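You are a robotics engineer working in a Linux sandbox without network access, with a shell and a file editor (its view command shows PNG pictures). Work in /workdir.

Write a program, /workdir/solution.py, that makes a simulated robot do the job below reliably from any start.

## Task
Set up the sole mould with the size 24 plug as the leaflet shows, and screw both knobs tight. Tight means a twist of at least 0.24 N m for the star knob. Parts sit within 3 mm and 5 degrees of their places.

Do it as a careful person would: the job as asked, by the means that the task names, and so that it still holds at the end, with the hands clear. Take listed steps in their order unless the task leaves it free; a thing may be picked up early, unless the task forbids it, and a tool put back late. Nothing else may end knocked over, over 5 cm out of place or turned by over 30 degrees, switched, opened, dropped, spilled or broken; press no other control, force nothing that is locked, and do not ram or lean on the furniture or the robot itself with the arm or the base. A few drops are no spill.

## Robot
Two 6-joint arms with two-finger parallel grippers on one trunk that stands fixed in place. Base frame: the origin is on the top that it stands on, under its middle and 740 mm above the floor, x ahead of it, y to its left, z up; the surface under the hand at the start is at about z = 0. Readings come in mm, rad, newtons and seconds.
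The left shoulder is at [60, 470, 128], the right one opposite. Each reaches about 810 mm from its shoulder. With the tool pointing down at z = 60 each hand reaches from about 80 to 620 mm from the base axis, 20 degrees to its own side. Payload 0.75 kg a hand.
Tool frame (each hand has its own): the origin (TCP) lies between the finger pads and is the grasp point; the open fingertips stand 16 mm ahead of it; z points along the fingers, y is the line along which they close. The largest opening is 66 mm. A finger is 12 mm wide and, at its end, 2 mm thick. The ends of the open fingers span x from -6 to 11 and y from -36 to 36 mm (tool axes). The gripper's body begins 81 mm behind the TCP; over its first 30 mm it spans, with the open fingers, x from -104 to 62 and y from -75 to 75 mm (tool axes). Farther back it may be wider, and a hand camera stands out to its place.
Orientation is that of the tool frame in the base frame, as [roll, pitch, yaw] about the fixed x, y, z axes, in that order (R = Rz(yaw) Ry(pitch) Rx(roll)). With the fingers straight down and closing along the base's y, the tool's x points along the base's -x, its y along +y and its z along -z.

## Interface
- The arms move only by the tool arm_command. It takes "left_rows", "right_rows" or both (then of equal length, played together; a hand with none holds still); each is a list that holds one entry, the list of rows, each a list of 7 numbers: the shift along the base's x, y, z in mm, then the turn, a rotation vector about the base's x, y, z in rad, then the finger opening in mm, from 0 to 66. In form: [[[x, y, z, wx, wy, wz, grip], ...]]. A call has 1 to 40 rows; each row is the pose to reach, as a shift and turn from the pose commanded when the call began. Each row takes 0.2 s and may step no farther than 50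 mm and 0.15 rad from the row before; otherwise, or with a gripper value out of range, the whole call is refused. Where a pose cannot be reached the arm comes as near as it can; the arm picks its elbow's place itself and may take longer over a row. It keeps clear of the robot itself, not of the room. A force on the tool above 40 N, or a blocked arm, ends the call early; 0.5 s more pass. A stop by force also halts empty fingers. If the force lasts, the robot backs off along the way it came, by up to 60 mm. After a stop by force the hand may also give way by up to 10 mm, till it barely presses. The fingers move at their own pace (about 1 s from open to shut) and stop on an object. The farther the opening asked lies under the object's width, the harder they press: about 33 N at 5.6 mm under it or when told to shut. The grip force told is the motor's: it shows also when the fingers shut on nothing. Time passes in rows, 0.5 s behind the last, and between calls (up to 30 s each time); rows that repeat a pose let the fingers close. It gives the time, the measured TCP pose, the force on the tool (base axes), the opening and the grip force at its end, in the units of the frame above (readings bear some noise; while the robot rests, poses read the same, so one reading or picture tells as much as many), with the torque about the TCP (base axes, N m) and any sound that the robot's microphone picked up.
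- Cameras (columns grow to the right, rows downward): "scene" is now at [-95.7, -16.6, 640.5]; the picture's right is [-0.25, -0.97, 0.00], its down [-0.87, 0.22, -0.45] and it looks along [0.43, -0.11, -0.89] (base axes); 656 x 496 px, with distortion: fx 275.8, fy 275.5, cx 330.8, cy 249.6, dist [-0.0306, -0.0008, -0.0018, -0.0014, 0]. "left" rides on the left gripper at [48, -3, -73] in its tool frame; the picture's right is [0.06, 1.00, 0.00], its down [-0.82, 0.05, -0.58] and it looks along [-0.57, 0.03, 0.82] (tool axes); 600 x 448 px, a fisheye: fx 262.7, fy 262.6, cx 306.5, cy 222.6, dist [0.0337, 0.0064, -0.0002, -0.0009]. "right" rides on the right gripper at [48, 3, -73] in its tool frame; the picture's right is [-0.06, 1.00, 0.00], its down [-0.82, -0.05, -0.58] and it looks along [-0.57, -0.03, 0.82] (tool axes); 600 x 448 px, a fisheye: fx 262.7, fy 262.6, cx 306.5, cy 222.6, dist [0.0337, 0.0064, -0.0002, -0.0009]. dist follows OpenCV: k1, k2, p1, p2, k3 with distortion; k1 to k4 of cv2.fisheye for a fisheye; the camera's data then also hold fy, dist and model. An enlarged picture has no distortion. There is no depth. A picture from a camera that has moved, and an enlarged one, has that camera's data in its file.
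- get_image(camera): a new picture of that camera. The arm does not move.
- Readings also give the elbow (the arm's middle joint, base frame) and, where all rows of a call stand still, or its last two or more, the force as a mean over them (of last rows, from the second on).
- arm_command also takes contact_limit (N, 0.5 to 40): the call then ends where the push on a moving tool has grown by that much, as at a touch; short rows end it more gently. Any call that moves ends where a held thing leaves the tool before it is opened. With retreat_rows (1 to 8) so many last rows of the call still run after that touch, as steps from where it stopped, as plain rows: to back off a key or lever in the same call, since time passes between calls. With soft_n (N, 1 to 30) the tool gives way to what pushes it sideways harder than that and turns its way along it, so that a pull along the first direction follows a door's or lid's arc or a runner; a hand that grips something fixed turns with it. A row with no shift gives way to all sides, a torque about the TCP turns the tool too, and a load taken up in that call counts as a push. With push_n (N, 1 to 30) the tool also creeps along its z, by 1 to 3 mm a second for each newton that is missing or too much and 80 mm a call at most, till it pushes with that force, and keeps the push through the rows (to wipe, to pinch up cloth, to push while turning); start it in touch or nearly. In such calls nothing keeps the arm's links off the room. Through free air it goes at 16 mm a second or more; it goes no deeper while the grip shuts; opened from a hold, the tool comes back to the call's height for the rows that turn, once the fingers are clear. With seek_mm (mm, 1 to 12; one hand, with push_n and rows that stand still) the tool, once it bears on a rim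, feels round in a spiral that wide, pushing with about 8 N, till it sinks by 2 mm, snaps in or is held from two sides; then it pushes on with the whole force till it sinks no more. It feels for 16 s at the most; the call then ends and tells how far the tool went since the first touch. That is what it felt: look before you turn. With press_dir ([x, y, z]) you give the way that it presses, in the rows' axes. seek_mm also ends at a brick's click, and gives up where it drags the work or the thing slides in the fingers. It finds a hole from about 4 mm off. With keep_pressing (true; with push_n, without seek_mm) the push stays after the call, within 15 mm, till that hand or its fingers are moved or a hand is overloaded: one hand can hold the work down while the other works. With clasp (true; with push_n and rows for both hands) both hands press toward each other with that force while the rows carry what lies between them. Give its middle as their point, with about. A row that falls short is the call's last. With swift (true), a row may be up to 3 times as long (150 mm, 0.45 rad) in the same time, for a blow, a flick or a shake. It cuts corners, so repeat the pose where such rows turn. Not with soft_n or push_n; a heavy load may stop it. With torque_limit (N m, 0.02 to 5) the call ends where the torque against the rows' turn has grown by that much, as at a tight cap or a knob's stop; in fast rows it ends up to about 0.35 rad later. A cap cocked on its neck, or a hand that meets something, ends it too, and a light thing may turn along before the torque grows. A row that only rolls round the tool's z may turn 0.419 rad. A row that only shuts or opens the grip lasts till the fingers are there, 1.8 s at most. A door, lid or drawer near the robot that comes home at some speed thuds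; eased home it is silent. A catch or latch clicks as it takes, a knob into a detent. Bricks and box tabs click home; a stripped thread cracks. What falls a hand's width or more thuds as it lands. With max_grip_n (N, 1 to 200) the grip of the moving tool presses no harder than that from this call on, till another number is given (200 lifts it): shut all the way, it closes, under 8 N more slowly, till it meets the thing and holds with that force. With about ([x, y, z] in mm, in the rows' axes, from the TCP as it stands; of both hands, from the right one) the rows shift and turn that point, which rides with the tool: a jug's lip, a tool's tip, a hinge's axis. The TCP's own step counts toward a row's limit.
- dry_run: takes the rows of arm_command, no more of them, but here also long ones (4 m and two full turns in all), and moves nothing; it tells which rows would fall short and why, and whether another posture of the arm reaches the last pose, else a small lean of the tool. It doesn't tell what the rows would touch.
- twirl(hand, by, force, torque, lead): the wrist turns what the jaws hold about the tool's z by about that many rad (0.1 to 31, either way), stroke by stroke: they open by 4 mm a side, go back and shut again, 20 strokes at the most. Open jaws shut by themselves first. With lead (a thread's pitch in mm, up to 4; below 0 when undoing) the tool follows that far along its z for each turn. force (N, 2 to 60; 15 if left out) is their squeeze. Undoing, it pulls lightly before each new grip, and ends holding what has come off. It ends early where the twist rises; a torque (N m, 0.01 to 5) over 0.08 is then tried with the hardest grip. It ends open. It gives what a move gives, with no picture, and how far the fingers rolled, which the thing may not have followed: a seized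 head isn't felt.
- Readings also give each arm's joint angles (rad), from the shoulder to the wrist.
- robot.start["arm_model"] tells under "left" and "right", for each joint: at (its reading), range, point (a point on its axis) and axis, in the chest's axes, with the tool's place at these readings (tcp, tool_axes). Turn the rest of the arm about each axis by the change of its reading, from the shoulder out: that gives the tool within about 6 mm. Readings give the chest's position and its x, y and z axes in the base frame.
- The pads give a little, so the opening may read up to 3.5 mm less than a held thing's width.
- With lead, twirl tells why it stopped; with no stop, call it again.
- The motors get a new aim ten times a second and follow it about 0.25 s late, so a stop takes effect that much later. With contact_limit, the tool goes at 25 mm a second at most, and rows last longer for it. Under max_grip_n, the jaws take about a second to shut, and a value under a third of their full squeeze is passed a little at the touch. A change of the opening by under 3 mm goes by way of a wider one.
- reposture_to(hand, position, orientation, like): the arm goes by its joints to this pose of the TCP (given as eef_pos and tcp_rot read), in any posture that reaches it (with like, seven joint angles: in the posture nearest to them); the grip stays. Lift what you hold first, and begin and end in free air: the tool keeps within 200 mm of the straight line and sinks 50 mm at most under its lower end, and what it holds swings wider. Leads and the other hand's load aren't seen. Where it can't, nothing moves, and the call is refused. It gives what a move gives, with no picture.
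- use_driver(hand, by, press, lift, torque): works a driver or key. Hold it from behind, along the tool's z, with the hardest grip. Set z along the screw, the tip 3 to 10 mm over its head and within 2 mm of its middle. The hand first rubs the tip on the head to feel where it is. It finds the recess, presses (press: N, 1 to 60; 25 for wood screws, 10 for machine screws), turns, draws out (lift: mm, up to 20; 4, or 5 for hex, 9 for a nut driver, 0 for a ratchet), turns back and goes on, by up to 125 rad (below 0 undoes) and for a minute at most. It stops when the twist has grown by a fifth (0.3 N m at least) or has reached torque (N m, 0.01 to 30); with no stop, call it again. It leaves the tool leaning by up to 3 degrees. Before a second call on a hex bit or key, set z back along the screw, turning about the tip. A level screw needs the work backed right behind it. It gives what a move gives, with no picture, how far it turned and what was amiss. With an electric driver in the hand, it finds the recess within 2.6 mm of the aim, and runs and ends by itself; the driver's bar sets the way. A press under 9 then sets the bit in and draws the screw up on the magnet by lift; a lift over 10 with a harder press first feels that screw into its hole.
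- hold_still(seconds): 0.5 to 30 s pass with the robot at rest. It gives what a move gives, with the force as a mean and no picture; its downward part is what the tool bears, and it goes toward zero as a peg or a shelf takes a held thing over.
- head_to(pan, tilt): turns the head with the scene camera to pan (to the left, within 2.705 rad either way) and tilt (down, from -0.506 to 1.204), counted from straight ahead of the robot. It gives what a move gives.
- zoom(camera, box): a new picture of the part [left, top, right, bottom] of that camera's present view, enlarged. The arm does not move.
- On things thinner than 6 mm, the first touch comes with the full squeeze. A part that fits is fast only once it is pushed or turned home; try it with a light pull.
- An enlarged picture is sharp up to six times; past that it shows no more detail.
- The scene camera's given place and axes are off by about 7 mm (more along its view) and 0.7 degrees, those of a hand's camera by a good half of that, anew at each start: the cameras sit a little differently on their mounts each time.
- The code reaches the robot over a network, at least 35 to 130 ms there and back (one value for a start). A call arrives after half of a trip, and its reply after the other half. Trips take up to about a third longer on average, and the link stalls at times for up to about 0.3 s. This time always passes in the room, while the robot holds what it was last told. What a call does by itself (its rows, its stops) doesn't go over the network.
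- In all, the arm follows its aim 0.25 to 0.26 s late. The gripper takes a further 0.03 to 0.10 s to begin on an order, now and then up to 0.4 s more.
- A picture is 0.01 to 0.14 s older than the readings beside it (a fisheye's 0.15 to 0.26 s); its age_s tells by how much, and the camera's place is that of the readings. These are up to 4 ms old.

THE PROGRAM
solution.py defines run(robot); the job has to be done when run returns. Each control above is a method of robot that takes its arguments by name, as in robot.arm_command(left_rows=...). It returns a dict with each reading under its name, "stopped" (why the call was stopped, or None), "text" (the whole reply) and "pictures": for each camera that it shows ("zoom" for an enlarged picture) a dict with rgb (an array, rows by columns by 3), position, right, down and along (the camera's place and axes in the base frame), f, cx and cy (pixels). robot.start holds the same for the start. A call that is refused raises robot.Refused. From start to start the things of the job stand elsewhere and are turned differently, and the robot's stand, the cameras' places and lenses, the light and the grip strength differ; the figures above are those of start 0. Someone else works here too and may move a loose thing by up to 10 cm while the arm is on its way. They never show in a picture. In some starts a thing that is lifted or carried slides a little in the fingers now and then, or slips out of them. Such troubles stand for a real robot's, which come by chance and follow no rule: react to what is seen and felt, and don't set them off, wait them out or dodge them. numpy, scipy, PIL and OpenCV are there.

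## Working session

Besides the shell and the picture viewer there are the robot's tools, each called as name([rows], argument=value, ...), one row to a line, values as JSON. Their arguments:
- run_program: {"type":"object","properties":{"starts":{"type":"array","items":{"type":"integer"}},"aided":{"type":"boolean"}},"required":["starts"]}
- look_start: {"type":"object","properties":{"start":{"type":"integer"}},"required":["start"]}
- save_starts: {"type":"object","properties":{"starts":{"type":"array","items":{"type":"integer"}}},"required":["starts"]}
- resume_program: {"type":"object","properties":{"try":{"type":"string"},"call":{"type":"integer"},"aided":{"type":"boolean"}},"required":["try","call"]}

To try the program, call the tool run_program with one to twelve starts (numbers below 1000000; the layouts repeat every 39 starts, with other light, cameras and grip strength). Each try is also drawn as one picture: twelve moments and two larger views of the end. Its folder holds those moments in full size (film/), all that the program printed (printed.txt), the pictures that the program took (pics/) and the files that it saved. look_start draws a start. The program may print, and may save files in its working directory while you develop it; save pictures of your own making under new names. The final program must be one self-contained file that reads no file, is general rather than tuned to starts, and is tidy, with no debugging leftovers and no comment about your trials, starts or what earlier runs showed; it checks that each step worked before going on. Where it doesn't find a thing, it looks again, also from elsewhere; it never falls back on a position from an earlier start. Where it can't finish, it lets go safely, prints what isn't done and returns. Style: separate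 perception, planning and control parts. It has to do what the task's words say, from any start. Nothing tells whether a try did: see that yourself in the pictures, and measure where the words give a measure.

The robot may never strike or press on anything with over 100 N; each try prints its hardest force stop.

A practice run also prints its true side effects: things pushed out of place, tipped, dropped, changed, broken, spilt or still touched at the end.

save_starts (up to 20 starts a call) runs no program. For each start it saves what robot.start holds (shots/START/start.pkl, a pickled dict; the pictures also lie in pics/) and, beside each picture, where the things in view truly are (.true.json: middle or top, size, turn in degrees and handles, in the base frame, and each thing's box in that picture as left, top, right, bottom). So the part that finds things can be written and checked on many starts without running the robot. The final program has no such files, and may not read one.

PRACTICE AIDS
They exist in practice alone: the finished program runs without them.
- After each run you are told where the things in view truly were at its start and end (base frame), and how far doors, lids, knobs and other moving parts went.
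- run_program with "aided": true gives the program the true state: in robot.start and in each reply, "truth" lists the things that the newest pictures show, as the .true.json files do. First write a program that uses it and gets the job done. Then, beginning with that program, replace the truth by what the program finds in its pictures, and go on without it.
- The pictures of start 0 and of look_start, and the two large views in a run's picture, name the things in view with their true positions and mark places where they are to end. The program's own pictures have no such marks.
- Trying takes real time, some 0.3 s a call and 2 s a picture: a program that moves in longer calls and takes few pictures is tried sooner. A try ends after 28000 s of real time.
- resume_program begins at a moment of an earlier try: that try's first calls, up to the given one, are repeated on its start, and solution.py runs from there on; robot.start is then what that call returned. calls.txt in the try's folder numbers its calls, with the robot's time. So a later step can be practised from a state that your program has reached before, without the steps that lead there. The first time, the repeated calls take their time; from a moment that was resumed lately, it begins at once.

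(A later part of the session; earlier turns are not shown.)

```bash
cd /workdir; ls; wc -l src/*.py dev/*; cat src/00_head.py src/01_debug.py src/10_geometry.py src/15_arms.py
```

```text
dev
pics
runs
shots
solution.py
src
start0
tmp
    13 src/00_head.py
     1 src/01_debug.py
    84 src/10_geometry.py
    41 src/15_arms.py
   157 src/20_shapes.py
   226 src/30_camera.py
   127 src/33_search.py
    75 src/35_fingers.py
    63 src/38_calibration.py
   168 src/40_scene.py
    89 src/45_eye.py
   217 src/50_plan.py
   137 src/70_hand.py
    93 src/80_job.py
     2 dev/build.sh
    39 dev/cam.py
    28 dev/ck.py
    16 dev/col.py
    23 dev/d1.py
    21 dev/dig.py
    15 dev/e2.py
    13 dev/e3.py
    33 dev/e4.py
    35 dev/exp.py
    21 dev/fing.py
    47 dev/fing2.py
    52 dev/geo0.py
    18 dev/geo1.py
     8 dev/geo2.py
    21 dev/geo3.py
    25 dev/hand1.py
     8 dev/hand2.py
    25 dev/hand3.py
    39 dev/kin.py
    19 dev/lib.py
     2 dev/mk.sh
    15 dev/mont.py
    26 dev/p1.py
     9 dev/plot.py
    13 dev/s1.py
    22 dev/s2.py
    14 dev/s3.py
    78 dev/shape.py
    11 dev/t1.py
     9 dev/t1a.py
    22 dev/t2.py
    22 dev/t3.py
    11 dev/t3a.py
     6 dev/t3b.py
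    24 dev/t4.py
    13 dev/t4a.py
    10 dev/t4b.py
    17 dev/t5.py
    16 dev/t6.py
    17 dev/t7.py
    12 dev/wall.py
    21 dev/x1.py
    25 dev/x2.py
  2414 total
"""Sets up the sole mould: heel and toe, waist, size 24 plug, ring plate, top plate, two knobs.

The file has four parts: geometry (frames, the arms, the shapes of the parts), perception, planning and
control. Lengths are in mm, angles in rad. Poses are 4 x 4 matrices in the world frame, which is the base
frame as the scene camera sees it, levelled on the table top.
"""
import re

import cv2
import numpy as np
from scipy.interpolate import CubicSpline
from scipy.spatial.transform import Rotation

DEBUG = True
# ======================================================================================================
# Geometry
# ======================================================================================================

UP = np.array([0.0, 0.0, 1.0])


def turn(vector):
    return cv2.Rodrigues(np.asarray(vector, float))[0]


def turn_vector(rotation):
    return Rotation.from_matrix(rotation).as_rotvec()


def about_y(angle):
    c, s = np.cos(angle), np.sin(angle)
    return np.array([[c, 0, s], [0, 1, 0], [-s, 0, c]])


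def about_z(angle):
    c, s = np.cos(angle), np.sin(angle)
    return np.array([[c, -s, 0], [s, c, 0], [0, 0, 1]])


def frame(rotation=None, place=(0, 0, 0)):
    pose = np.eye(4)
    if rotation is not None:
        pose[:3, :3] = rotation
    pose[:3, 3] = place
    return pose


def flat(x, y, yaw=0.0, z=0.0):
    return frame(about_z(yaw), (x, y, z))


def inverse(pose):
    return frame(pose[:3, :3].T, -pose[:3, :3].T @ pose[:3, 3])


def carry(pose, points):
    return np.asarray(points, float) @ pose[:3, :3].T + pose[:3, 3]


def shifted(pose, by):
    return frame(pose[:3, :3], pose[:3, 3] + by)


def nudged(pose, step):
    """The pose shifted by step[:3] and turned about its own origin by step[3:], both in world axes."""
    return frame(turn(step[3:]) @ pose[:3, :3], pose[:3, 3] + step[:3])


def difference(pose, other):
    """The step that takes other to pose."""
    return np.r_[pose[:3, 3] - other[:3, 3], turn_vector(pose[:3, :3] @ other[:3, :3].T)]


def yaw_of(pose):
    return np.arctan2(pose[1, 0], pose[0, 0])


def tilt_of(pose):
    return np.arccos(np.clip(pose[2, 2], -1, 1))


def wrapped(angle, period=2 * np.pi):
    return (angle + period / 2) % period - period / 2


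def norm(vectors):
    return np.linalg.norm(vectors, axis=-1)


def unit(vectors):
    return vectors / (norm(vectors)[..., None] + 1e-12)


def fingers_down(yaw):
    """The tool's axes with the fingers straight down and its x along the given heading."""
    return about_z(yaw) @ np.diag([1.0, -1.0, -1.0])


# ---- The arms. Joints: waist, shoulder, elbow, forearm roll, wrist pitch, wrist roll. ----

SIDES = {"left": -1, "right": 1}
UPPER_ARM = np.array([59.55, 0.0, 300.0])
FOREARM = 300.0
WRIST_TO_TCP = 199.7


class Kinematics:
    def __init__(self, start, side):
        model = start["arm_model"][side]
        self.sense = SIDES[side]
        self.shoulder = np.add(model["point"][1], start["chest position"])
        self.limits = np.delete(np.array(model["range"]), 2, 0)

    def chain(self, joints):
        """The tool's pose, and a point on each joint's axis with that axis."""
        rotation, point, points, axes = np.eye(3), self.shoulder, [], []
        links = (0 * UP, UPPER_ARM, FOREARM * UP, 0 * UP, 0 * UP, WRIST_TO_TCP * UP)
        for angle, rolls, link in zip(joints, (1, 0, 0, 1, 0, 1), links):
            points.append(point)
            axes.append(self.sense * rotation[:, 2] if rolls else rotation[:, 1])
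            rotation = rotation @ (about_z(self.sense * angle) if rolls else about_y(angle))
            point = point + rotation @ link
        return frame(rotation, point), np.array(points), np.array(axes)

    def pose(self, joints):
        return self.chain(joints)[0]

    def joints(self, pose):
        """The joint angles with the elbow up; a pose out of reach gives the stretched arm."""
        wrist = pose[:3, 3] - WRIST_TO_TCP * pose[:3, 2] - self.shoulder
        heading, out = np.arctan2(wrist[1], wrist[0]), np.hypot(wrist[0], wrist[1])
        upper, kink = norm(UPPER_ARM), np.arctan2(UPPER_ARM[0], UPPER_ARM[2])
        bend = np.arccos(np.clip((wrist @ wrist - upper ** 2 - FOREARM ** 2) / (2 * upper * FOREARM), -1, 1))
        lift = np.arctan2(out, wrist[2]) - np.arctan2(FOREARM * np.sin(bend), upper + FOREARM * np.cos(bend)) - kink
        hand = (about_z(heading) @ about_y(lift + bend + kink)).T @ pose[:3, :3]
        return np.array([self.sense * heading, lift, bend + kink, self.sense * np.arctan2(hand[1, 2], hand[0, 2]),
                         np.arccos(np.clip(hand[2, 2], -1, 1)), self.sense * np.arctan2(hand[2, 1], -hand[2, 0])])
```

```bash
cd /workdir; cat src/70_hand.py src/80_job.py dev/x2.py dev/ck.py dev/build.sh
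```

```text
# ======================================================================================================
# Control
# ======================================================================================================

class Setback(Exception):
    """A step did not work; it may work after a new look at the table."""


class Hand:
    """Moves one arm to true poses, making up for its calibration and for the give in its joints.

    A joint rests below its command by its sag and trails it by its friction. So each move leads the
    command by the friction, and at its end takes that lead back, which keeps the joint from creeping on.
    """

    def __init__(self, robot, side):
        self.robot, self.side = robot, side
        self.arm = Kinematics(robot.start, side)
        self.calibration = Calibration(self.arm)
        self.eye = Eye(robot, side, self.calibration)
        self.grip = OPEN
        self.held = None
        self.parked = False
        self.strain = np.zeros(6)
        self.take(robot.start)

    def take(self, reply):
        self.reply = reply
        self.joints = self.arm.joints(tool_reading(reply, self.side))
        self.opening = reply[self.side + "_gripper_width"]
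        self.push = reply[self.side + "_force"][2]
        return reply

    @property
    def pose(self):
        return self.calibration.pose(self.joints)

    def give(self, joints):
        """The sag and the friction of each joint; the shoulder's grow with the reach."""
        reach = norm((self.arm.pose(joints)[:3, 3] - self.arm.shoulder)[:2]) / 1000
        return (np.array([0, 0.038 * reach, 0.008, 0, 0, 0]),
                np.array([0.0018, 0.025 * reach, 0.004, 0.0018, 0.003, 0.002]))

    def command_for(self, joints):
        return joints - self.give(joints)[0]

    def joints_for(self, pose):
        """The joint readings at which the tool truly has this pose."""
        asked = self.arm.pose(self.calibration.rough_joints(pose))
        for _ in range(3):
            asked = nudged(asked, difference(pose, self.calibration.pose(self.arm.joints(asked))))
        return self.arm.joints(asked)

    def dry_run(self, path):
        """What the robot says about a way through a list of joint angles, and how many rows that took."""
        poses, before = [], self.joints
        for joints in path:
            count = int(np.clip(abs(joints - before).max() / 0.3, 1, 36 // len(path)))
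            poses += [self.arm.pose(self.command_for(before + (joints - before) * (k + 1) / count))
                      for k in range(count)]
            before = joints
        origin = self.arm.pose(self.command_for(self.joints) + self.strain)
        rows = [[*map(float, difference(pose, origin)), float(self.grip)] for pose in poses]
        try:
            return self.robot.dry_run(**{self.side + "_rows": [rows]})["text"], len(rows)
        except self.robot.Refused as why:
            DEBUG and print("  dry refused", why)
            return "", len(rows)

    def can_follow(self, path):
        text = self.dry_run(path)[0]
        DEBUG and "fall short" in text and print("  dry:", text[:300])
        return "fall short" not in text

    def can_reach(self, poses):
        text, count = self.dry_run([self.joints_for(pose) for pose in poses])
        return str(count) not in re.findall(r"\d+", text.split("(")[0])

    def rows(self, commands, pace):
        """Batches of rows that lead the command from the first of a list of joint angles through the others."""
        poses = [self.arm.pose(commands[0])]
        for before, joints in zip(commands, commands[1:]):
            probes = [self.arm.pose(before + (joints - before) * k / 8) for k in range(9)]
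            steps = np.array([difference(b, a) for a, b in zip(probes, probes[1:])])
            count = int(np.ceil(8 * max(norm(steps[:, :3]).max() / pace, norm(steps[:, 3:]).max() / 0.14, 0.1)))
            poses += [self.arm.pose(before + (joints - before) * (k + 1) / count) for k in range(count)]
        origin, batches = poses[0], [[]]
        for previous, pose in zip(poses, poses[1:] + poses[-1:] * 2):
            if len(batches[-1]) == 40 or norm(difference(pose, origin)[3:]) > 2.8:
                origin = previous
                batches.append([])
            batches[-1].append([*map(float, difference(pose, origin)), float(self.grip)])
        return batches

    def send(self, rows, **options):
        self.parked = False
        stopped = self.take(self.robot.arm_command(**{self.side + "_rows": [rows]}, **options))["stopped"]
        if stopped:
            self.strain = self.give(self.joints)[0]
            raise Setback(f"the {self.side} arm was stopped: {stopped}")

    def follow(self, path, pace=35.0):
        """Leads the joints through a list of angles."""
        commands, before = [self.command_for(self.joints) + self.strain], self.joints
        for joints in path:
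            lead = self.give(joints)[1] * np.clip((joints - before) / 0.001, -1, 1)
            commands.append(self.command_for(joints) + lead)
            before = joints
        for rows in self.rows(commands + [commands[-1]] * 2 + [self.command_for(before)], pace):
            self.send(rows)
        self.strain = before - self.joints if self.push > TOUCH else np.zeros(6)

    def go(self, *poses, pace=15.0):
        """Moves along straight lines."""
        path, before = [], self.pose
        for pose in poses:
            step = difference(pose, before)
            count = 1 + int(norm(step[:3]) / 15)
            path += [self.joints_for(nudged(before, step * (k + 1) / count)) for k in range(count)]
            before = pose
        self.follow(path, pace)

    def home_in(self, pose, across, along, tries=5, about=np.eye(4)):
        """Moves till the frame about, which rides on the tool, is near enough to pose: sideways and in height."""
        for attempt in range(tries + 1):
            miss = difference(pose, self.pose @ about)
            DEBUG and attempt and print("    home_in", attempt, (miss * [1, 1, 1, 57, 57, 57]).round(1), self.push)
            if attempt == tries or (norm(miss[:2]) + 25 * norm(miss[3:]) < across and abs(miss[2]) < along):
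                return miss
            self.go(pose @ inverse(about))

        self.grip = opening
        self.send([[0.0] * 6 + [float(opening)]] * 2)


TOUCH = 4.0
class Job:
    def __init__(self, robot):
        self.robot = robot
        self.scene = Scene(robot)
        self.hands = [Hand(robot, side) for side in SIDES]
        self.planner = Planner(self.scene, self.hands)

    def park(self, hand):
        if not hand.parked:
            place = np.array([290, -450 * SIDES[hand.side], 300])
            hand.follow(self.planner.route(hand, frame(fingers_down(np.pi), place)), pace=48)
            hand.parked = True

    def survey(self):
        for hand in self.hands:
            self.park(hand)
        self.scene.survey(self.scene.overlook())

    def wake(self, hand):
        """Makes room for a hand, and before its first work lets it get its bearings over the mould."""
        for other in self.hands:
            if other is not hand:
                self.park(other)
        if hand.eye.mount is not None:
            return
        for heading, height in ((0.7, 130), (-0.5, 110), (1.7, 120)):
            side = SIDES[hand.side]
            place = self.scene.mould.place + (-70, -90 * side, height)
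            hand.follow(self.planner.route(hand, frame(fingers_down(np.pi + heading * side), place)))
            if hand.eye.mount is not None or hand.eye.find_mount(hand.opening):
                self.look(hand)

    def look(self, hand, target=None, focus=None):
        sight = hand.eye.take(hand.opening, focus)
        hand.joints = sight.joints
        if hand.held:
            hand.held.cov = np.diag(np.square([1.5, 0.7, 1.5, 0.03, 0.06, 0.03]))
            before = hand.held.pose
            share = hand.eye.measure_held(sight, hand.held)
            DEBUG and print("  held", round(share, 2), (difference(hand.held.pose, before) * [1, 1, 1, 57, 57, 57]).round(1))
        for thing in self.scene.things:
            thing.cov = lying(thing.kind, *((0, 0) if thing.kind in ("mould", "leaflet") else (2.0, 0.03) if thing is target else (0.6, 0.008)))
        shares = hand.eye.settle(sight, self.scene.things)
        return sight, shares or {}

    def pick(self, move):
        hand, thing, grasp = move.hand, move.thing, move.grasp
        hand.grip = grasp.opening
        hand.follow(self.planner.route(hand, approach(thing.pose @ grasp.entry)[1]))
        if self.look(hand, thing)[1].get(thing, 0) < 0.55:
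            raise Setback(f"the {thing.kind} is not where it was")
        hand.go(approach(thing.pose @ grasp.entry)[0])
        if self.look(hand, thing)[1].get(thing, 0) < 0.55:
            raise Setback(f"the {thing.kind} is not where it was")
        hand.home_in(shifted(thing.pose @ grasp.entry, 12 * UP), 1.5, 2.5)
        hand.home_in(shifted(thing.pose @ grasp.entry, 1.5 * UP), 1.5, 2, tries=2)
        hand.home_in(thing.pose @ grasp.tool, 1.3, 1.0)
        hand.set_grip(0)
        DEBUG and print("  gripped", hand.opening, grasp.width, hand.reply[hand.side + "_gripper_force"])
        self.scene.things.remove(thing)
        hand.held = Thing(thing.kind, inverse(hand.pose) @ thing.pose)
        hand.held.pose[1, 3] = inverse(grasp.tool)[1, 3]
        hand.go(*approach(hand.pose))
        self.look(hand)

    def hover(self, hand, pose, across):
        """Brings the held part to a pose and makes sure of it by eye."""
        for _ in range(4):
            hand.home_in(pose, across, 1.2, about=hand.held.pose, tries=6)
            self.look(hand)
            miss = difference(pose, hand.pose @ hand.held.pose)
            DEBUG and print("  hover", (miss * [1, 1, 1, 57, 57, 57]).round(1))
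            if norm(miss[:2]) + 25 * norm(miss[3:]) < across + 0.2 and abs(miss[2]) < 2:
                break

    def sink(self, hand, level):
        """Lowers the held part in short steps to a level; tells whether it got there without meeting anything."""
        for _ in range(20):
            left = (hand.pose @ hand.held.pose)[2, 3] - level
            DEBUG and print("    sink", round(left, 1), hand.push)
            if left < 0.8 or hand.push > TOUCH:
                break
            hand.go(shifted(hand.pose, -min(3.0, left) * UP))
        return left < 0.8

    def seat(self, move):
        hand, kind, goal = move.hand, move.thing.kind, move.goal
        near, over = approach(shifted(goal, DROP[kind] * UP) @ inverse(hand.held.pose), RISE.get(kind, 22.0))
        hand.follow(self.planner.route(hand, over))
        self.look(hand)
        hand.go(shifted(goal, (RIM[kind] + 10) * UP) @ inverse(hand.held.pose))
        self.look(hand)
        self.experiment(move)
def experiment(self,move):
    hand,goal,kind=move.hand,move.goal,move.thing.kind
    for k in range(4):
        self.hover(hand,shifted(goal,(RIM[kind]+2.5)*UP),.6)
        if kind in LARGE:
            self.sink(hand,goal[2,3]+RIM[kind]-7);self.look(hand);rep(hand,goal,'studs')
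            self.hover(hand,shifted(goal,(RIM[kind]-7)*UP),.7)
        ok=self.sink(hand,goal[2,3]+max(DROP[kind],RIM[kind]-(4.5 if kind not in LARGE else 19)))
        self.look(hand);rep(hand,goal,'ENTERED' if ok else 'BLOCKED')
        if ok:
            ok=self.sink(hand,goal[2,3]+DROP[kind]);self.look(hand);rep(hand,goal,'DOWN' if ok else 'STUCK')
            if ok: break
        hand.go(shifted(hand.pose,4*UP))
    hand.set_grip(move.grasp.opening);t=move.thing;t.pose=goal;t.seated=True;self.scene.things.append(t);hand.held=None
    hand.go(*approach(hand.pose))
    print('share',self.look(hand,t)[1].get(t));print('RESULT',[(t.kind,(difference(t.pose,self.scene.mould.pose@SEATS[t.kind])*[1,1,1,57,57,57])[[0,1,5]].round(1).tolist()) for t in self.scene.things if t.seated])
Job.experiment=experiment
def run(robot):
    robot=Counting(robot);j=Job(robot);j.survey()
    for kind in('heel','toe','waist','plug','ring','top'):
        t=max(j.scene.all(kind),key=lambda t:t.size or 0)
        m=j.planner.transfer(t,[j.scene.mould.pose@SEATS[kind]])
        print('MOVE',kind,m.hand.side,m.cost,m.grasp.tilt,m.final)
        if not m.final: break
        j.wake(m.hand);j.pick(m);j.seat(m);save(j,kind,robot)

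import pickle,os,time
np.set_printoptions(precision=2,suppress=True,linewidth=200)
class Counting:
    def __init__(s,r,n=0): s.r=r;s.n=n;s.start=r.start;s.Refused=r.Refused
    def __getattr__(s,k):
        f=getattr(s.r,k)
        def g(**a):
            s.n+=1
            return f(**a)
        return g
def save(j,name,robot):
    class P(pickle.Pickler):
        def persistent_id(s,o):
            if o is robot: return 'robot'
            if isinstance(o,type) and globals().get(o.__name__) is o: return ('c',o.__name__)
            if isinstance(o,Prism):
                for k,v in SHAPES.items():
                    for i,p in enumerate(v):
                        if p is o: return ('p',k,i)
    print('CHECKPOINT',name,robot.n,j.hands[0].reply['time_s'],j.hands[1].reply['time_s'])
    with open(name+'.pkl','wb') as f: P(f).dump((j,robot.n))
def load(path,robot):
    class U(pickle.Unpickler):
        def persistent_load(s,i): return robot if i=='robot' else globals()[i[1]] if i[0]=='c' else SHAPES[i[1]][i[2]]
    j,robot.n=U(open(path,'rb')).load();return j
def rep(hand,goal,tag):
    print(tag,(difference(hand.pose@hand.held.pose,goal)*[1,1,1,57,57,57]).round(1),'F',hand.reply[hand.side+'_force'])
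#!/bin/bash
cd /workdir; cat src/*.py $@ > solution.py
```

```bash
cd /workdir; cat src/20_shapes.py src/30_camera.py
```

```text
# ---- Shapes. A part's frame lies under its middle, with x from heel to toe. ----

def respaced(points, step=0.5):
    loop = np.r_[points, points[:1]]
    run = np.r_[0, np.cumsum(norm(np.diff(loop, axis=0)))]
    at = np.linspace(0, run[-1], int(run[-1] / step), endpoint=False)
    return np.c_[np.interp(at, run, loop[:, 0]), np.interp(at, run, loop[:, 1])]


def outward(outline):
    along = unit(np.roll(outline, -1, 0) - np.roll(outline, 1, 0))
    return np.c_[along[:, 1], -along[:, 0]]


def circle(radius, middle=(0, 0), ripple=0.0):
    angle = np.linspace(0, 2 * np.pi, 240, endpoint=False)
    return respaced((radius + ripple * np.cos(6 * angle))[:, None] * np.c_[np.cos(angle), np.sin(angle)] + middle)


def rectangle(length, width, radius=0.0, middle=(0, 0)):
    points = []
    for k, corner in enumerate([(1, 1), (-1, 1), (-1, -1), (1, -1)]):
        angle = np.linspace(k, k + 1, 8) * np.pi / 2
        centre = np.multiply(corner, (length / 2 - radius, width / 2 - radius))
        points.extend(centre + (radius + 1e-3) * np.c_[np.cos(angle), np.sin(angle)])
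    return respaced(np.array(points) + middle)


SOLE_POINTS = [
    (78.0, 3.0), (76.7, 10.4), (70.6, 19.1), (60.0, 26.0), (49.9, 29.6), (39.9, 31.1), (30.0, 31.4), (20.0, 30.5),
    (10.0, 28.5), (0.1, 26.3), (-10.0, 25.0), (-20.0, 24.7), (-35.0, 24.9), (-50.0, 24.7), (-60.0, 23.2),
    (-70.2, 18.3), (-76.3, 9.6), (-77.9, -1.0), (-76.0, -10.5), (-69.8, -18.7), (-59.9, -23.6), (-50.0, -25.3),
    (-35.0, -26.0), (-20.0, -27.2), (-5.0, -29.2), (10.0, -31.3), (20.0, -32.2), (30.0, -32.0), (40.0, -30.5),
    (50.0, -27.8), (60.2, -23.3), (70.2, -15.6), (76.5, -5.0)]


def sole(inset=0.0, first=-99.0, last=99.0):
    """The cavity's outline, drawn in by inset and cut off at two places along its length."""
    loop = np.array(SOLE_POINTS + SOLE_POINTS[:1], float)
    run = np.r_[0, np.cumsum(norm(np.diff(loop, axis=0)))]
    outline = CubicSpline(run, loop, bc_type="periodic")(np.linspace(0, run[-1], 1600, endpoint=False))
    outline -= inset * outward(outline)
    return respaced(outline[(outline[:, 0] >= first) & (outline[:, 0] <= last)])


class Prism:
    """An upright prism with holes. edges names the edges that show: t(op), b(ottom) and s(ides)."""

    def __init__(self, outline, bottom, top, holes=(), edges="tbs", hole_edges="tb"):
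        self.bottom, self.top = bottom, top
        self.loops = [(outline, outward(outline), edges)] + [(hole, -outward(hole), hole_edges) for hole in holes]
        self.corner = outline.min(0) - 12
        size = np.ceil((outline.max(0) + 12 - self.corner) * 4).astype(int)
        inside = np.zeros(size[::-1], np.uint8)
        for k, (loop, _, _) in enumerate(self.loops):
            cv2.fillPoly(inside, [np.rint((loop - self.corner) * 64).astype(np.int32)], int(k == 0), shift=4)
        self.depth = (cv2.distanceTransform(inside, cv2.DIST_L2, 5)
                      - cv2.distanceTransform(1 - inside, cv2.DIST_L2, 5)) / 4

    def depth_at(self, points):
        """How far the points lie inside the outline, seen from above; below zero outside it."""
        cell = np.rint((points[..., :2] - self.corner) * 4).astype(int)
        return self.depth[np.clip(cell[..., 1], 0, len(self.depth) - 1),
                          np.clip(cell[..., 0], 0, self.depth.shape[1] - 1)]

    def hides(self, points, eye, margin):
        """Which points the prism covers, grown by margin, for an eye that lies above them."""
        rise = np.maximum(eye[2] - points[:, 2], 1e-3)
        low = np.maximum(self.bottom, points[:, 2] + 0.8)
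        heights = low[:, None] + (self.top - low)[:, None] * np.linspace(0, 1, 7)
        passing = points[:, None] + ((heights - points[:, 2:]) / rise[:, None])[..., None] * (eye - points)[:, None]
        return (low < self.top) & (self.depth_at(passing).max(1) > -margin)

    def edge_points(self, eye, spacing):
        """Rows of point, direction and weight along the edges that are turned to the eye."""
        rows = []
        for loop, normal, edges in self.loops:
            facing = np.sum(normal * unit(eye[:2] - loop), 1)
            wall = np.sum(normal * (eye[:2] - loop), 1) / np.hypot(norm(eye[:2] - loop), eye[2] - self.bottom)
            smooth = np.sum(np.roll(normal, 2, 0) * np.roll(normal, -2, 0), 1) > 0.7
            chosen = smooth & (np.arange(len(loop)) % int(np.clip(spacing * 2, 1, len(loop) // 12)) == 0)
            along = np.c_[-normal[:, 1], normal[:, 0], np.zeros(len(loop))]
            for letter, height, keep, weight in (("t", self.top, chosen, 1.0),
                                                 ("b", self.bottom, chosen & (wall > 0.1), 0.5)):
                if letter in edges:
                    count = keep.sum()
                    rows.append(np.c_[loop[keep], np.full(count, height), along[keep], np.full(count, weight)])
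            if "s" in edges:
                heights = np.arange(self.bottom + 1.5, self.top - 1, min(spacing, 3.0))
                for k in np.flatnonzero(facing * np.roll(facing, -1) < 0):
                    rows.append(np.c_[np.tile(loop[k], (len(heights), 1)), heights,
                                      np.tile([0, 0, 1, 0.7], (len(heights), 1))])
        return np.concatenate(rows) if rows else np.zeros((0, 7))


MOULD_TOP = 25.6
CAVITY_FLOOR = 17.8
INSERT_HEIGHT = 15.7
RING_THICKNESS = 13.9
TOP_THICKNESS = 10.1
PLATES_TOP = MOULD_TOP + RING_THICKNESS + TOP_THICKNESS
STUD_TOP = 59.8
POSTS = ((-86.0, -37.0), (86.0, 37.0))
PLUG_IN_WAIST = (-1.0, 0.1)
PLATE_HOLES = [circle(6.75, POSTS[0]), circle(8.75, POSTS[1])]

# Where each part's frame lies in the mould's frame when the part is in its place.
SEATS = {
    "heel": flat(-54.0, -0.65, z=CAVITY_FLOOR),
    "toe": flat(44.1, -0.4, z=CAVITY_FLOOR),
    "waist": flat(-9.9, -1.3, z=CAVITY_FLOOR),
    "plug": flat(-10.9, -1.2, z=CAVITY_FLOOR),
    "ring": flat(0, 0, z=MOULD_TOP),
    "top": flat(0, 0, z=MOULD_TOP + RING_THICKNESS),
}

SHAPES = {
    "mould": [Prism(rectangle(230, 144), CAVITY_FLOOR, MOULD_TOP, [sole(0.15)], edges="t"),
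              Prism(rectangle(230, 144), 0, CAVITY_FLOOR, edges="b"),
              Prism(circle(5.9, POSTS[0]), MOULD_TOP, 46, edges="bs"),
              Prism(circle(7.95, POSTS[1]), MOULD_TOP, 46, edges="bs"),
              Prism(circle(3.9, POSTS[0]), 50, STUD_TOP - 1, edges="s"),
              Prism(circle(3.9, POSTS[1]), 50, STUD_TOP - 1, edges="s"),
              Prism(circle(3.0, POSTS[0]), STUD_TOP - 1, STUD_TOP, edges="t"),
              Prism(circle(3.0, POSTS[1]), STUD_TOP - 1, STUD_TOP, edges="t"),
              Prism(rectangle(266, 16), 2, CAVITY_FLOOR, edges="")],
    "heel": [Prism(sole(0.87, last=-30.7) - (-54.0, -0.65), 0, INSERT_HEIGHT)],
    "toe": [Prism(sole(0.81, first=10.9) - (44.1, -0.4), 0, INSERT_HEIGHT)],
    "waist": [Prism(sole(1.11, -27.75, 13.35) - (-7.2, -1.2), 0, INSERT_HEIGHT, [circle(9.46, PLUG_IN_WAIST)])],
    "plug": [Prism(circle(8.8), 0, 15.4)],
    "ring": [Prism(rectangle(210, 110, 6.3), 0, RING_THICKNESS, [sole()] + PLATE_HOLES)],
    "top": [Prism(rectangle(210, 110, 6.3), 0, TOP_THICKNESS, PLATE_HOLES, hole_edges="t"),
            Prism(rectangle(60, 12.2, 1), TOP_THICKNESS, 35, edges="bs"),
            Prism(rectangle(68, 21, 2), 35, 42, edges="")],
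    "knob": [Prism(circle(16.76, ripple=1.31), 12.9, 26.5), Prism(circle(12.15), 0, 12.9, edges="bs")],
    "leaflet": [Prism(rectangle(24, 420), 0, 6, edges="")]
    + [Prism(rectangle(200 - 0.57 * z, 432, middle=(83 + 0.285 * z, 0)), z, z + 22, edges="")
       for z in range(0, 264, 22)],
    "tin": [Prism(circle(49), 0, 60)],
    "pole": [Prism(circle(55), 0, 40), Prism(circle(32), 40, 700)],
    "foot": [Prism(circle(95), 0, 9), Prism(circle(62), 9, 170)],
}
PERIOD = {"plug": 0.0, "tin": 0.0, "knob": np.pi / 3}

DIGITS = {
    2: [(-4.1, 1.8), (-3.5, 2.6), (-2.4, 2.85), (-1.2, 2.5), (-0.8, 1.4), (-1.35, 0.2), (-3.5, -1.7), (-4.1, -2.7),
        (-0.5, -2.7)],
    3: [(1.0, 1.85), (1.6, 2.65), (2.7, 2.9), (3.9, 2.5), (4.3, 1.55), (3.7, 0.5), (2.3, 0.05), (3.85, -0.35),
        (4.45, -1.45), (3.9, -2.5), (2.6, -2.85), (1.4, -2.5), (0.9, -1.65)],
    4: [(3.7, -3.0), (3.7, 2.85), (0.65, -1.3), (4.8, -1.3)],
    5: [(4.55, 2.8), (1.5, 2.8), (1.2, 0.3), (2.85, 0.8), (4.1, 0.3), (4.55, -1.0), (4.0, -2.4), (2.65, -2.85),
        (1.45, -2.5), (1.0, -1.8)],
}
PLUG_SIZES = (23, 24, 25)
WANTED_SIZE = 24


# ======================================================================================================
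# Perception
# ======================================================================================================

class Picture:
    """One picture with its lens. Points are given in the camera's frame."""

    def __init__(self, data):
        self.rgb = np.ascontiguousarray(data["rgb"][..., :3])
        self.size = np.array(self.rgb.shape[1::-1])
        self.focal = np.array([data["f"], data.get("fy", data["f"])], float)
        self.centre = np.array([data["cx"], data["cy"]], float)
        self.model, self.dist = data.get("model"), data.get("dist")
        axes = Rotation.from_matrix(np.array([data["right"], data["down"], data["along"]], float).T)
        self.reported = frame(axes.as_matrix(), data["position"])
        self.smooth = cv2.GaussianBlur(self.rgb.astype(np.float32), (0, 0), 0.7)
        self.usable = np.zeros(self.rgb.shape[:2], np.uint8)
        self.usable[3:-3, 3:-3] = 1

    def pixels(self, points):
        x, y, z = np.moveaxis(np.asarray(points, float), -1, 0)
        k = self.dist
        if self.model == "fisheye":
            radius = np.hypot(x, y) + 1e-9
            angle = np.arctan2(radius, z)
            scale = angle * np.polyval([k[3], k[2], k[1], k[0], 1], angle ** 2) / radius
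            u, v = x * scale, y * scale
        else:
            u, v = x / np.maximum(z, 1e-3), y / np.maximum(z, 1e-3)
            if k is not None:
                r2 = np.minimum(u * u + v * v, 4.0)
                scale = np.polyval([k[4], k[1], k[0], 1], r2)
                u, v = (u * scale + 2 * k[2] * u * v + k[3] * (r2 + 2 * u * u),
                        v * scale + 2 * k[3] * u * v + k[2] * (r2 + 2 * v * v))
        return np.stack([u, v], -1) * self.focal + self.centre

    def gradient(self, points):
        """The pixels' derivative by the points, n x 2 x 3."""
        here = self.pixels(points)
        return np.stack([(self.pixels(points + step) - here) * 100 for step in np.eye(3) / 100], -1)

    def shows(self, pixels):
        cell = np.clip(np.rint(pixels), 0, self.size - 1).astype(int)
        return self.usable[cell[..., 1], cell[..., 0]] > 0

    def colours(self, pixels):
        pixels = np.asarray(pixels, np.float32)
        return cv2.remap(self.smooth, pixels[..., 0], pixels[..., 1], cv2.INTER_LINEAR,
                         borderMode=cv2.BORDER_REPLICATE)

    def contrast(self, pixels, normals, offsets):
        """The strength of an edge at each offset along each normal, against the brightness there."""
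        line = pixels[:, None] + normals[:, None] * offsets[None, :, None]
        across, along = normals[:, None] * 0.7, np.c_[-normals[:, 1], normals[:, 0]][:, None]
        ahead = sum(self.colours(line + across + k * along) for k in (-1, 0, 1)) / 3
        behind = sum(self.colours(line - across + k * along) for k in (-1, 0, 1)) / 3
        step = norm(ahead - behind)
        return step, step / (40 + (ahead + behind).mean(-1) / 2)


class Belief:
    """A pose and its covariance, in the terms of nudged(). A search leaves the former pose in expected."""

    def __init__(self, pose, spread):
        self.pose = pose
        self.cov = np.diag(np.square(spread)) if np.ndim(spread) == 1 else spread
        self.expected = None

    @property
    def place(self):
        return self.pose[:3, 3]


class Thing(Belief):
    def __init__(self, kind, pose, spread=np.zeros(6)):
        super().__init__(pose, spread)
        self.kind, self.shape = kind, SHAPES[kind]
        self.seated = False
        self.size = None


class View(Belief):
    """The pictures that one camera took from one pose."""

    def __init__(self, pictures, pose, spread=np.zeros(6)):
        super().__init__(pose, spread)
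        self.pictures = pictures


class Trace:
    """The edge points of one thing that one picture should show."""

    def __init__(self, view, picture, thing, others):
        self.view, self.picture, self.thing = view, picture, thing
        eye = carry(inverse(thing.pose), view.place)
        spacing = max(4 * norm(eye) / picture.focal[0], 3.0 if thing.kind in LARGE else 1.2)
        rows = np.concatenate([prism.edge_points(eye, spacing) for prism in thing.shape])
        rows = rows[picture.shows(picture.pixels(carry(inverse(view.pose) @ thing.pose, rows[:, :3])))]
        for prism in thing.shape:
            own = abs(prism.depth_at(rows[:, :3])) < 0.5
            rows = rows[~np.where(own, prism.hides(rows[:, :3], eye, -0.6), prism.hides(rows[:, :3], eye, 0.7))]
        for other in others:
            if other is not thing and len(rows) and may_cover(other, thing, view.place):
                back = inverse(other.pose)
                for prism in other.shape:
                    rows = rows[~prism.hides(carry(back @ thing.pose, rows[:, :3]), carry(back, view.place), 0.7)]
        self.points, self.directions, self.weights = rows[:, :3], rows[:, 3:6], rows[:, 6]

    def project(self):
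        """Sets the points' pixels, their edges' normals and the pixels' derivatives by the two poses."""
        world = carry(self.thing.pose, self.points)
        axes = self.view.pose[:3, :3]
        local = (world - self.view.place) @ axes
        self.pixels = self.picture.pixels(local)
        slope = self.picture.gradient(local) @ axes.T
        along = unit(np.einsum("nij,nj->ni", slope, self.directions @ self.thing.pose[:3, :3].T))
        self.normals = np.c_[along[:, 1], -along[:, 0]]
        self.by_thing = np.concatenate([slope, np.cross((world - self.thing.place)[:, None], slope)], -1)
        self.by_view = -np.concatenate([slope, np.cross((world - self.view.place)[:, None], slope)], -1)

    def match(self, reach):
        """Finds for each point the most likely edge within reach pixels; returns its offset and weight."""
        offsets = np.arange(-np.ceil(reach) - 1, np.ceil(reach) + 1.1, 0.5)
        step, strength = self.picture.contrast(self.pixels, self.normals, offsets)
        peak = np.zeros(step.shape, bool)
        peak[:, 1:-1] = (step[:, 1:-1] >= step[:, :-2]) & (step[:, 1:-1] > step[:, 2:])
        merit = peak * np.sqrt(np.minimum(strength, 0.5)) * np.exp(-0.7 * (offsets / reach) ** 2)
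        rows, best = np.arange(len(step)), np.clip(merit.argmax(1), 1, len(offsets) - 2)
        before, at, after = step[rows, best - 1], step[rows, best], step[rows, best + 1]
        offset = offsets[best] + np.clip(0.25 * (before - after) / np.minimum(before - 2 * at + after, -1e-6), -1, 1)
        return offset, peak[rows, best] * np.clip((strength[rows, best] - 0.03) / 0.1, 0, 1)


LARGE = ("mould", "ring", "top")
RADIUS = {kind: max(norm(prism.loops[0][0]).max() for prism in shape) for kind, shape in SHAPES.items()}


def may_cover(other, thing, eye):
    sight = unit(thing.place - eye)
    return norm(np.cross(other.place - eye, sight)) < RADIUS[other.kind] + RADIUS[thing.kind] + 40


def may_show(view, picture, thing):
    middle = carry(inverse(view.pose), thing.place)
    radius = RADIUS[thing.kind] + 20
    if thing.kind == "leaflet" or middle[2] < -radius or (picture.model == "fisheye" and norm(middle) > 420 + radius):
        return False
    pixel = picture.pixels(middle)
    return middle[2] < 2 * radius or np.all(
        abs(pixel - picture.size / 2) < picture.size / 2 + 2 * radius * picture.focal / middle[2])


def traces_of(views, things, others):
    traces = [Trace(view, picture, thing, others) for view in views for picture in view.pictures
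              for thing in things if may_show(view, picture, thing)]
    traces = [trace for trace in traces if len(trace.points) >= 6]
    for trace in traces:
        trace.project()
    return traces


def fit(views, things, others=(), reaches=(6, 4, 3, 2, 1.5, 1.5)):
    """Moves the views and things, as far as their covariances allow, till the edges meet the pictures."""
    free = [item for item in list(views) + list(things) if item.cov.any()]
    slot = {id(item): slice(6 * k, 6 * k + 6) for k, item in enumerate(free)}
    priors = [(item.pose if item.expected is None else item.expected,
               np.linalg.inv(item.cov + np.diag([1e-6] * 3 + [1e-10] * 3))) for item in free]
    for round_, reach in enumerate(reaches):
        if round_ % 3 == 0:
            traces = traces_of(views, things, list(things) + list(others))
        matrix, vector = np.zeros((6 * len(free),) * 2), np.zeros(6 * len(free))
        for item, (pose, information) in zip(free, priors):
            at = slot[id(item)]
            matrix[at, at] = information
            vector[at] = information @ difference(pose, item.pose)
        for trace in traces:
            trace.project()
            offset, weight = trace.match(reach)
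            # Neighbouring points share their errors, so a long trace counts for less per point.
            weight = weight * trace.weights / (1 + (offset / (0.4 * reach)) ** 2) / (0.3 + len(offset) / 200)
            parts = [(slot[id(item)], np.einsum("ni,nij->nj", trace.normals, slope))
                     for item, slope in ((trace.view, trace.by_view), (trace.thing, trace.by_thing))
                     if id(item) in slot]
            for at, rows in parts:
                vector[at] += rows.T @ (weight * offset)
                for other, columns in parts:
                    matrix[at, other] += rows.T @ (weight[:, None] * columns)
        cov = np.linalg.inv(matrix)
        for item in free:
            item.pose = nudged(item.pose, (cov @ vector)[slot[id(item)]])
    for item in free:
        item.cov, item.expected = cov[slot[id(item)], slot[id(item)]], None


def support(views, things, others=()):
    """The share of the things' visible edge points that lie on an edge, and how many are visible."""
    hits = total = count = 0
    for trace in traces_of(views, things, list(things) + list(others)):
        offset, weight = trace.match(2.0)
        hits += np.sum(trace.weights * weight * np.exp(-(offset / 1.5) ** 2))
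        total += trace.weights.sum()
        count += len(offset)
    return hits / max(total, 1), count


def sweep(traces, slopes, steps, reach=60):
    """Scores each row of steps by how well the traces meet edges when moved along their slopes."""
    offsets = np.arange(-reach, reach + 1.0)
    score = np.zeros(len(steps))
    total = 0
    for trace, slope in zip(traces, slopes):
        stride = max(1, len(trace.points) // 150)
        pixels, normals, weights = trace.pixels[::stride], trace.normals[::stride], trace.weights[::stride]
        strength = np.clip((trace.picture.contrast(pixels, normals, offsets)[1] - 0.03) / 0.15, 0, 1)
        strength = cv2.GaussianBlur(strength, (5, 1), 1.0)
        across = np.einsum("ni,nij->nj", normals, slope[::stride]) @ steps.T
        cell = np.clip(np.rint(across).astype(int) + reach, 0, 2 * reach)
        score += weights @ np.take_along_axis(strength, cell, 1)
        total += weights.sum()
    return score / max(total, 1)


def grid(*axes):
    return np.stack(np.meshgrid(*axes, indexing="ij"), -1).reshape(-1, len(axes))
```

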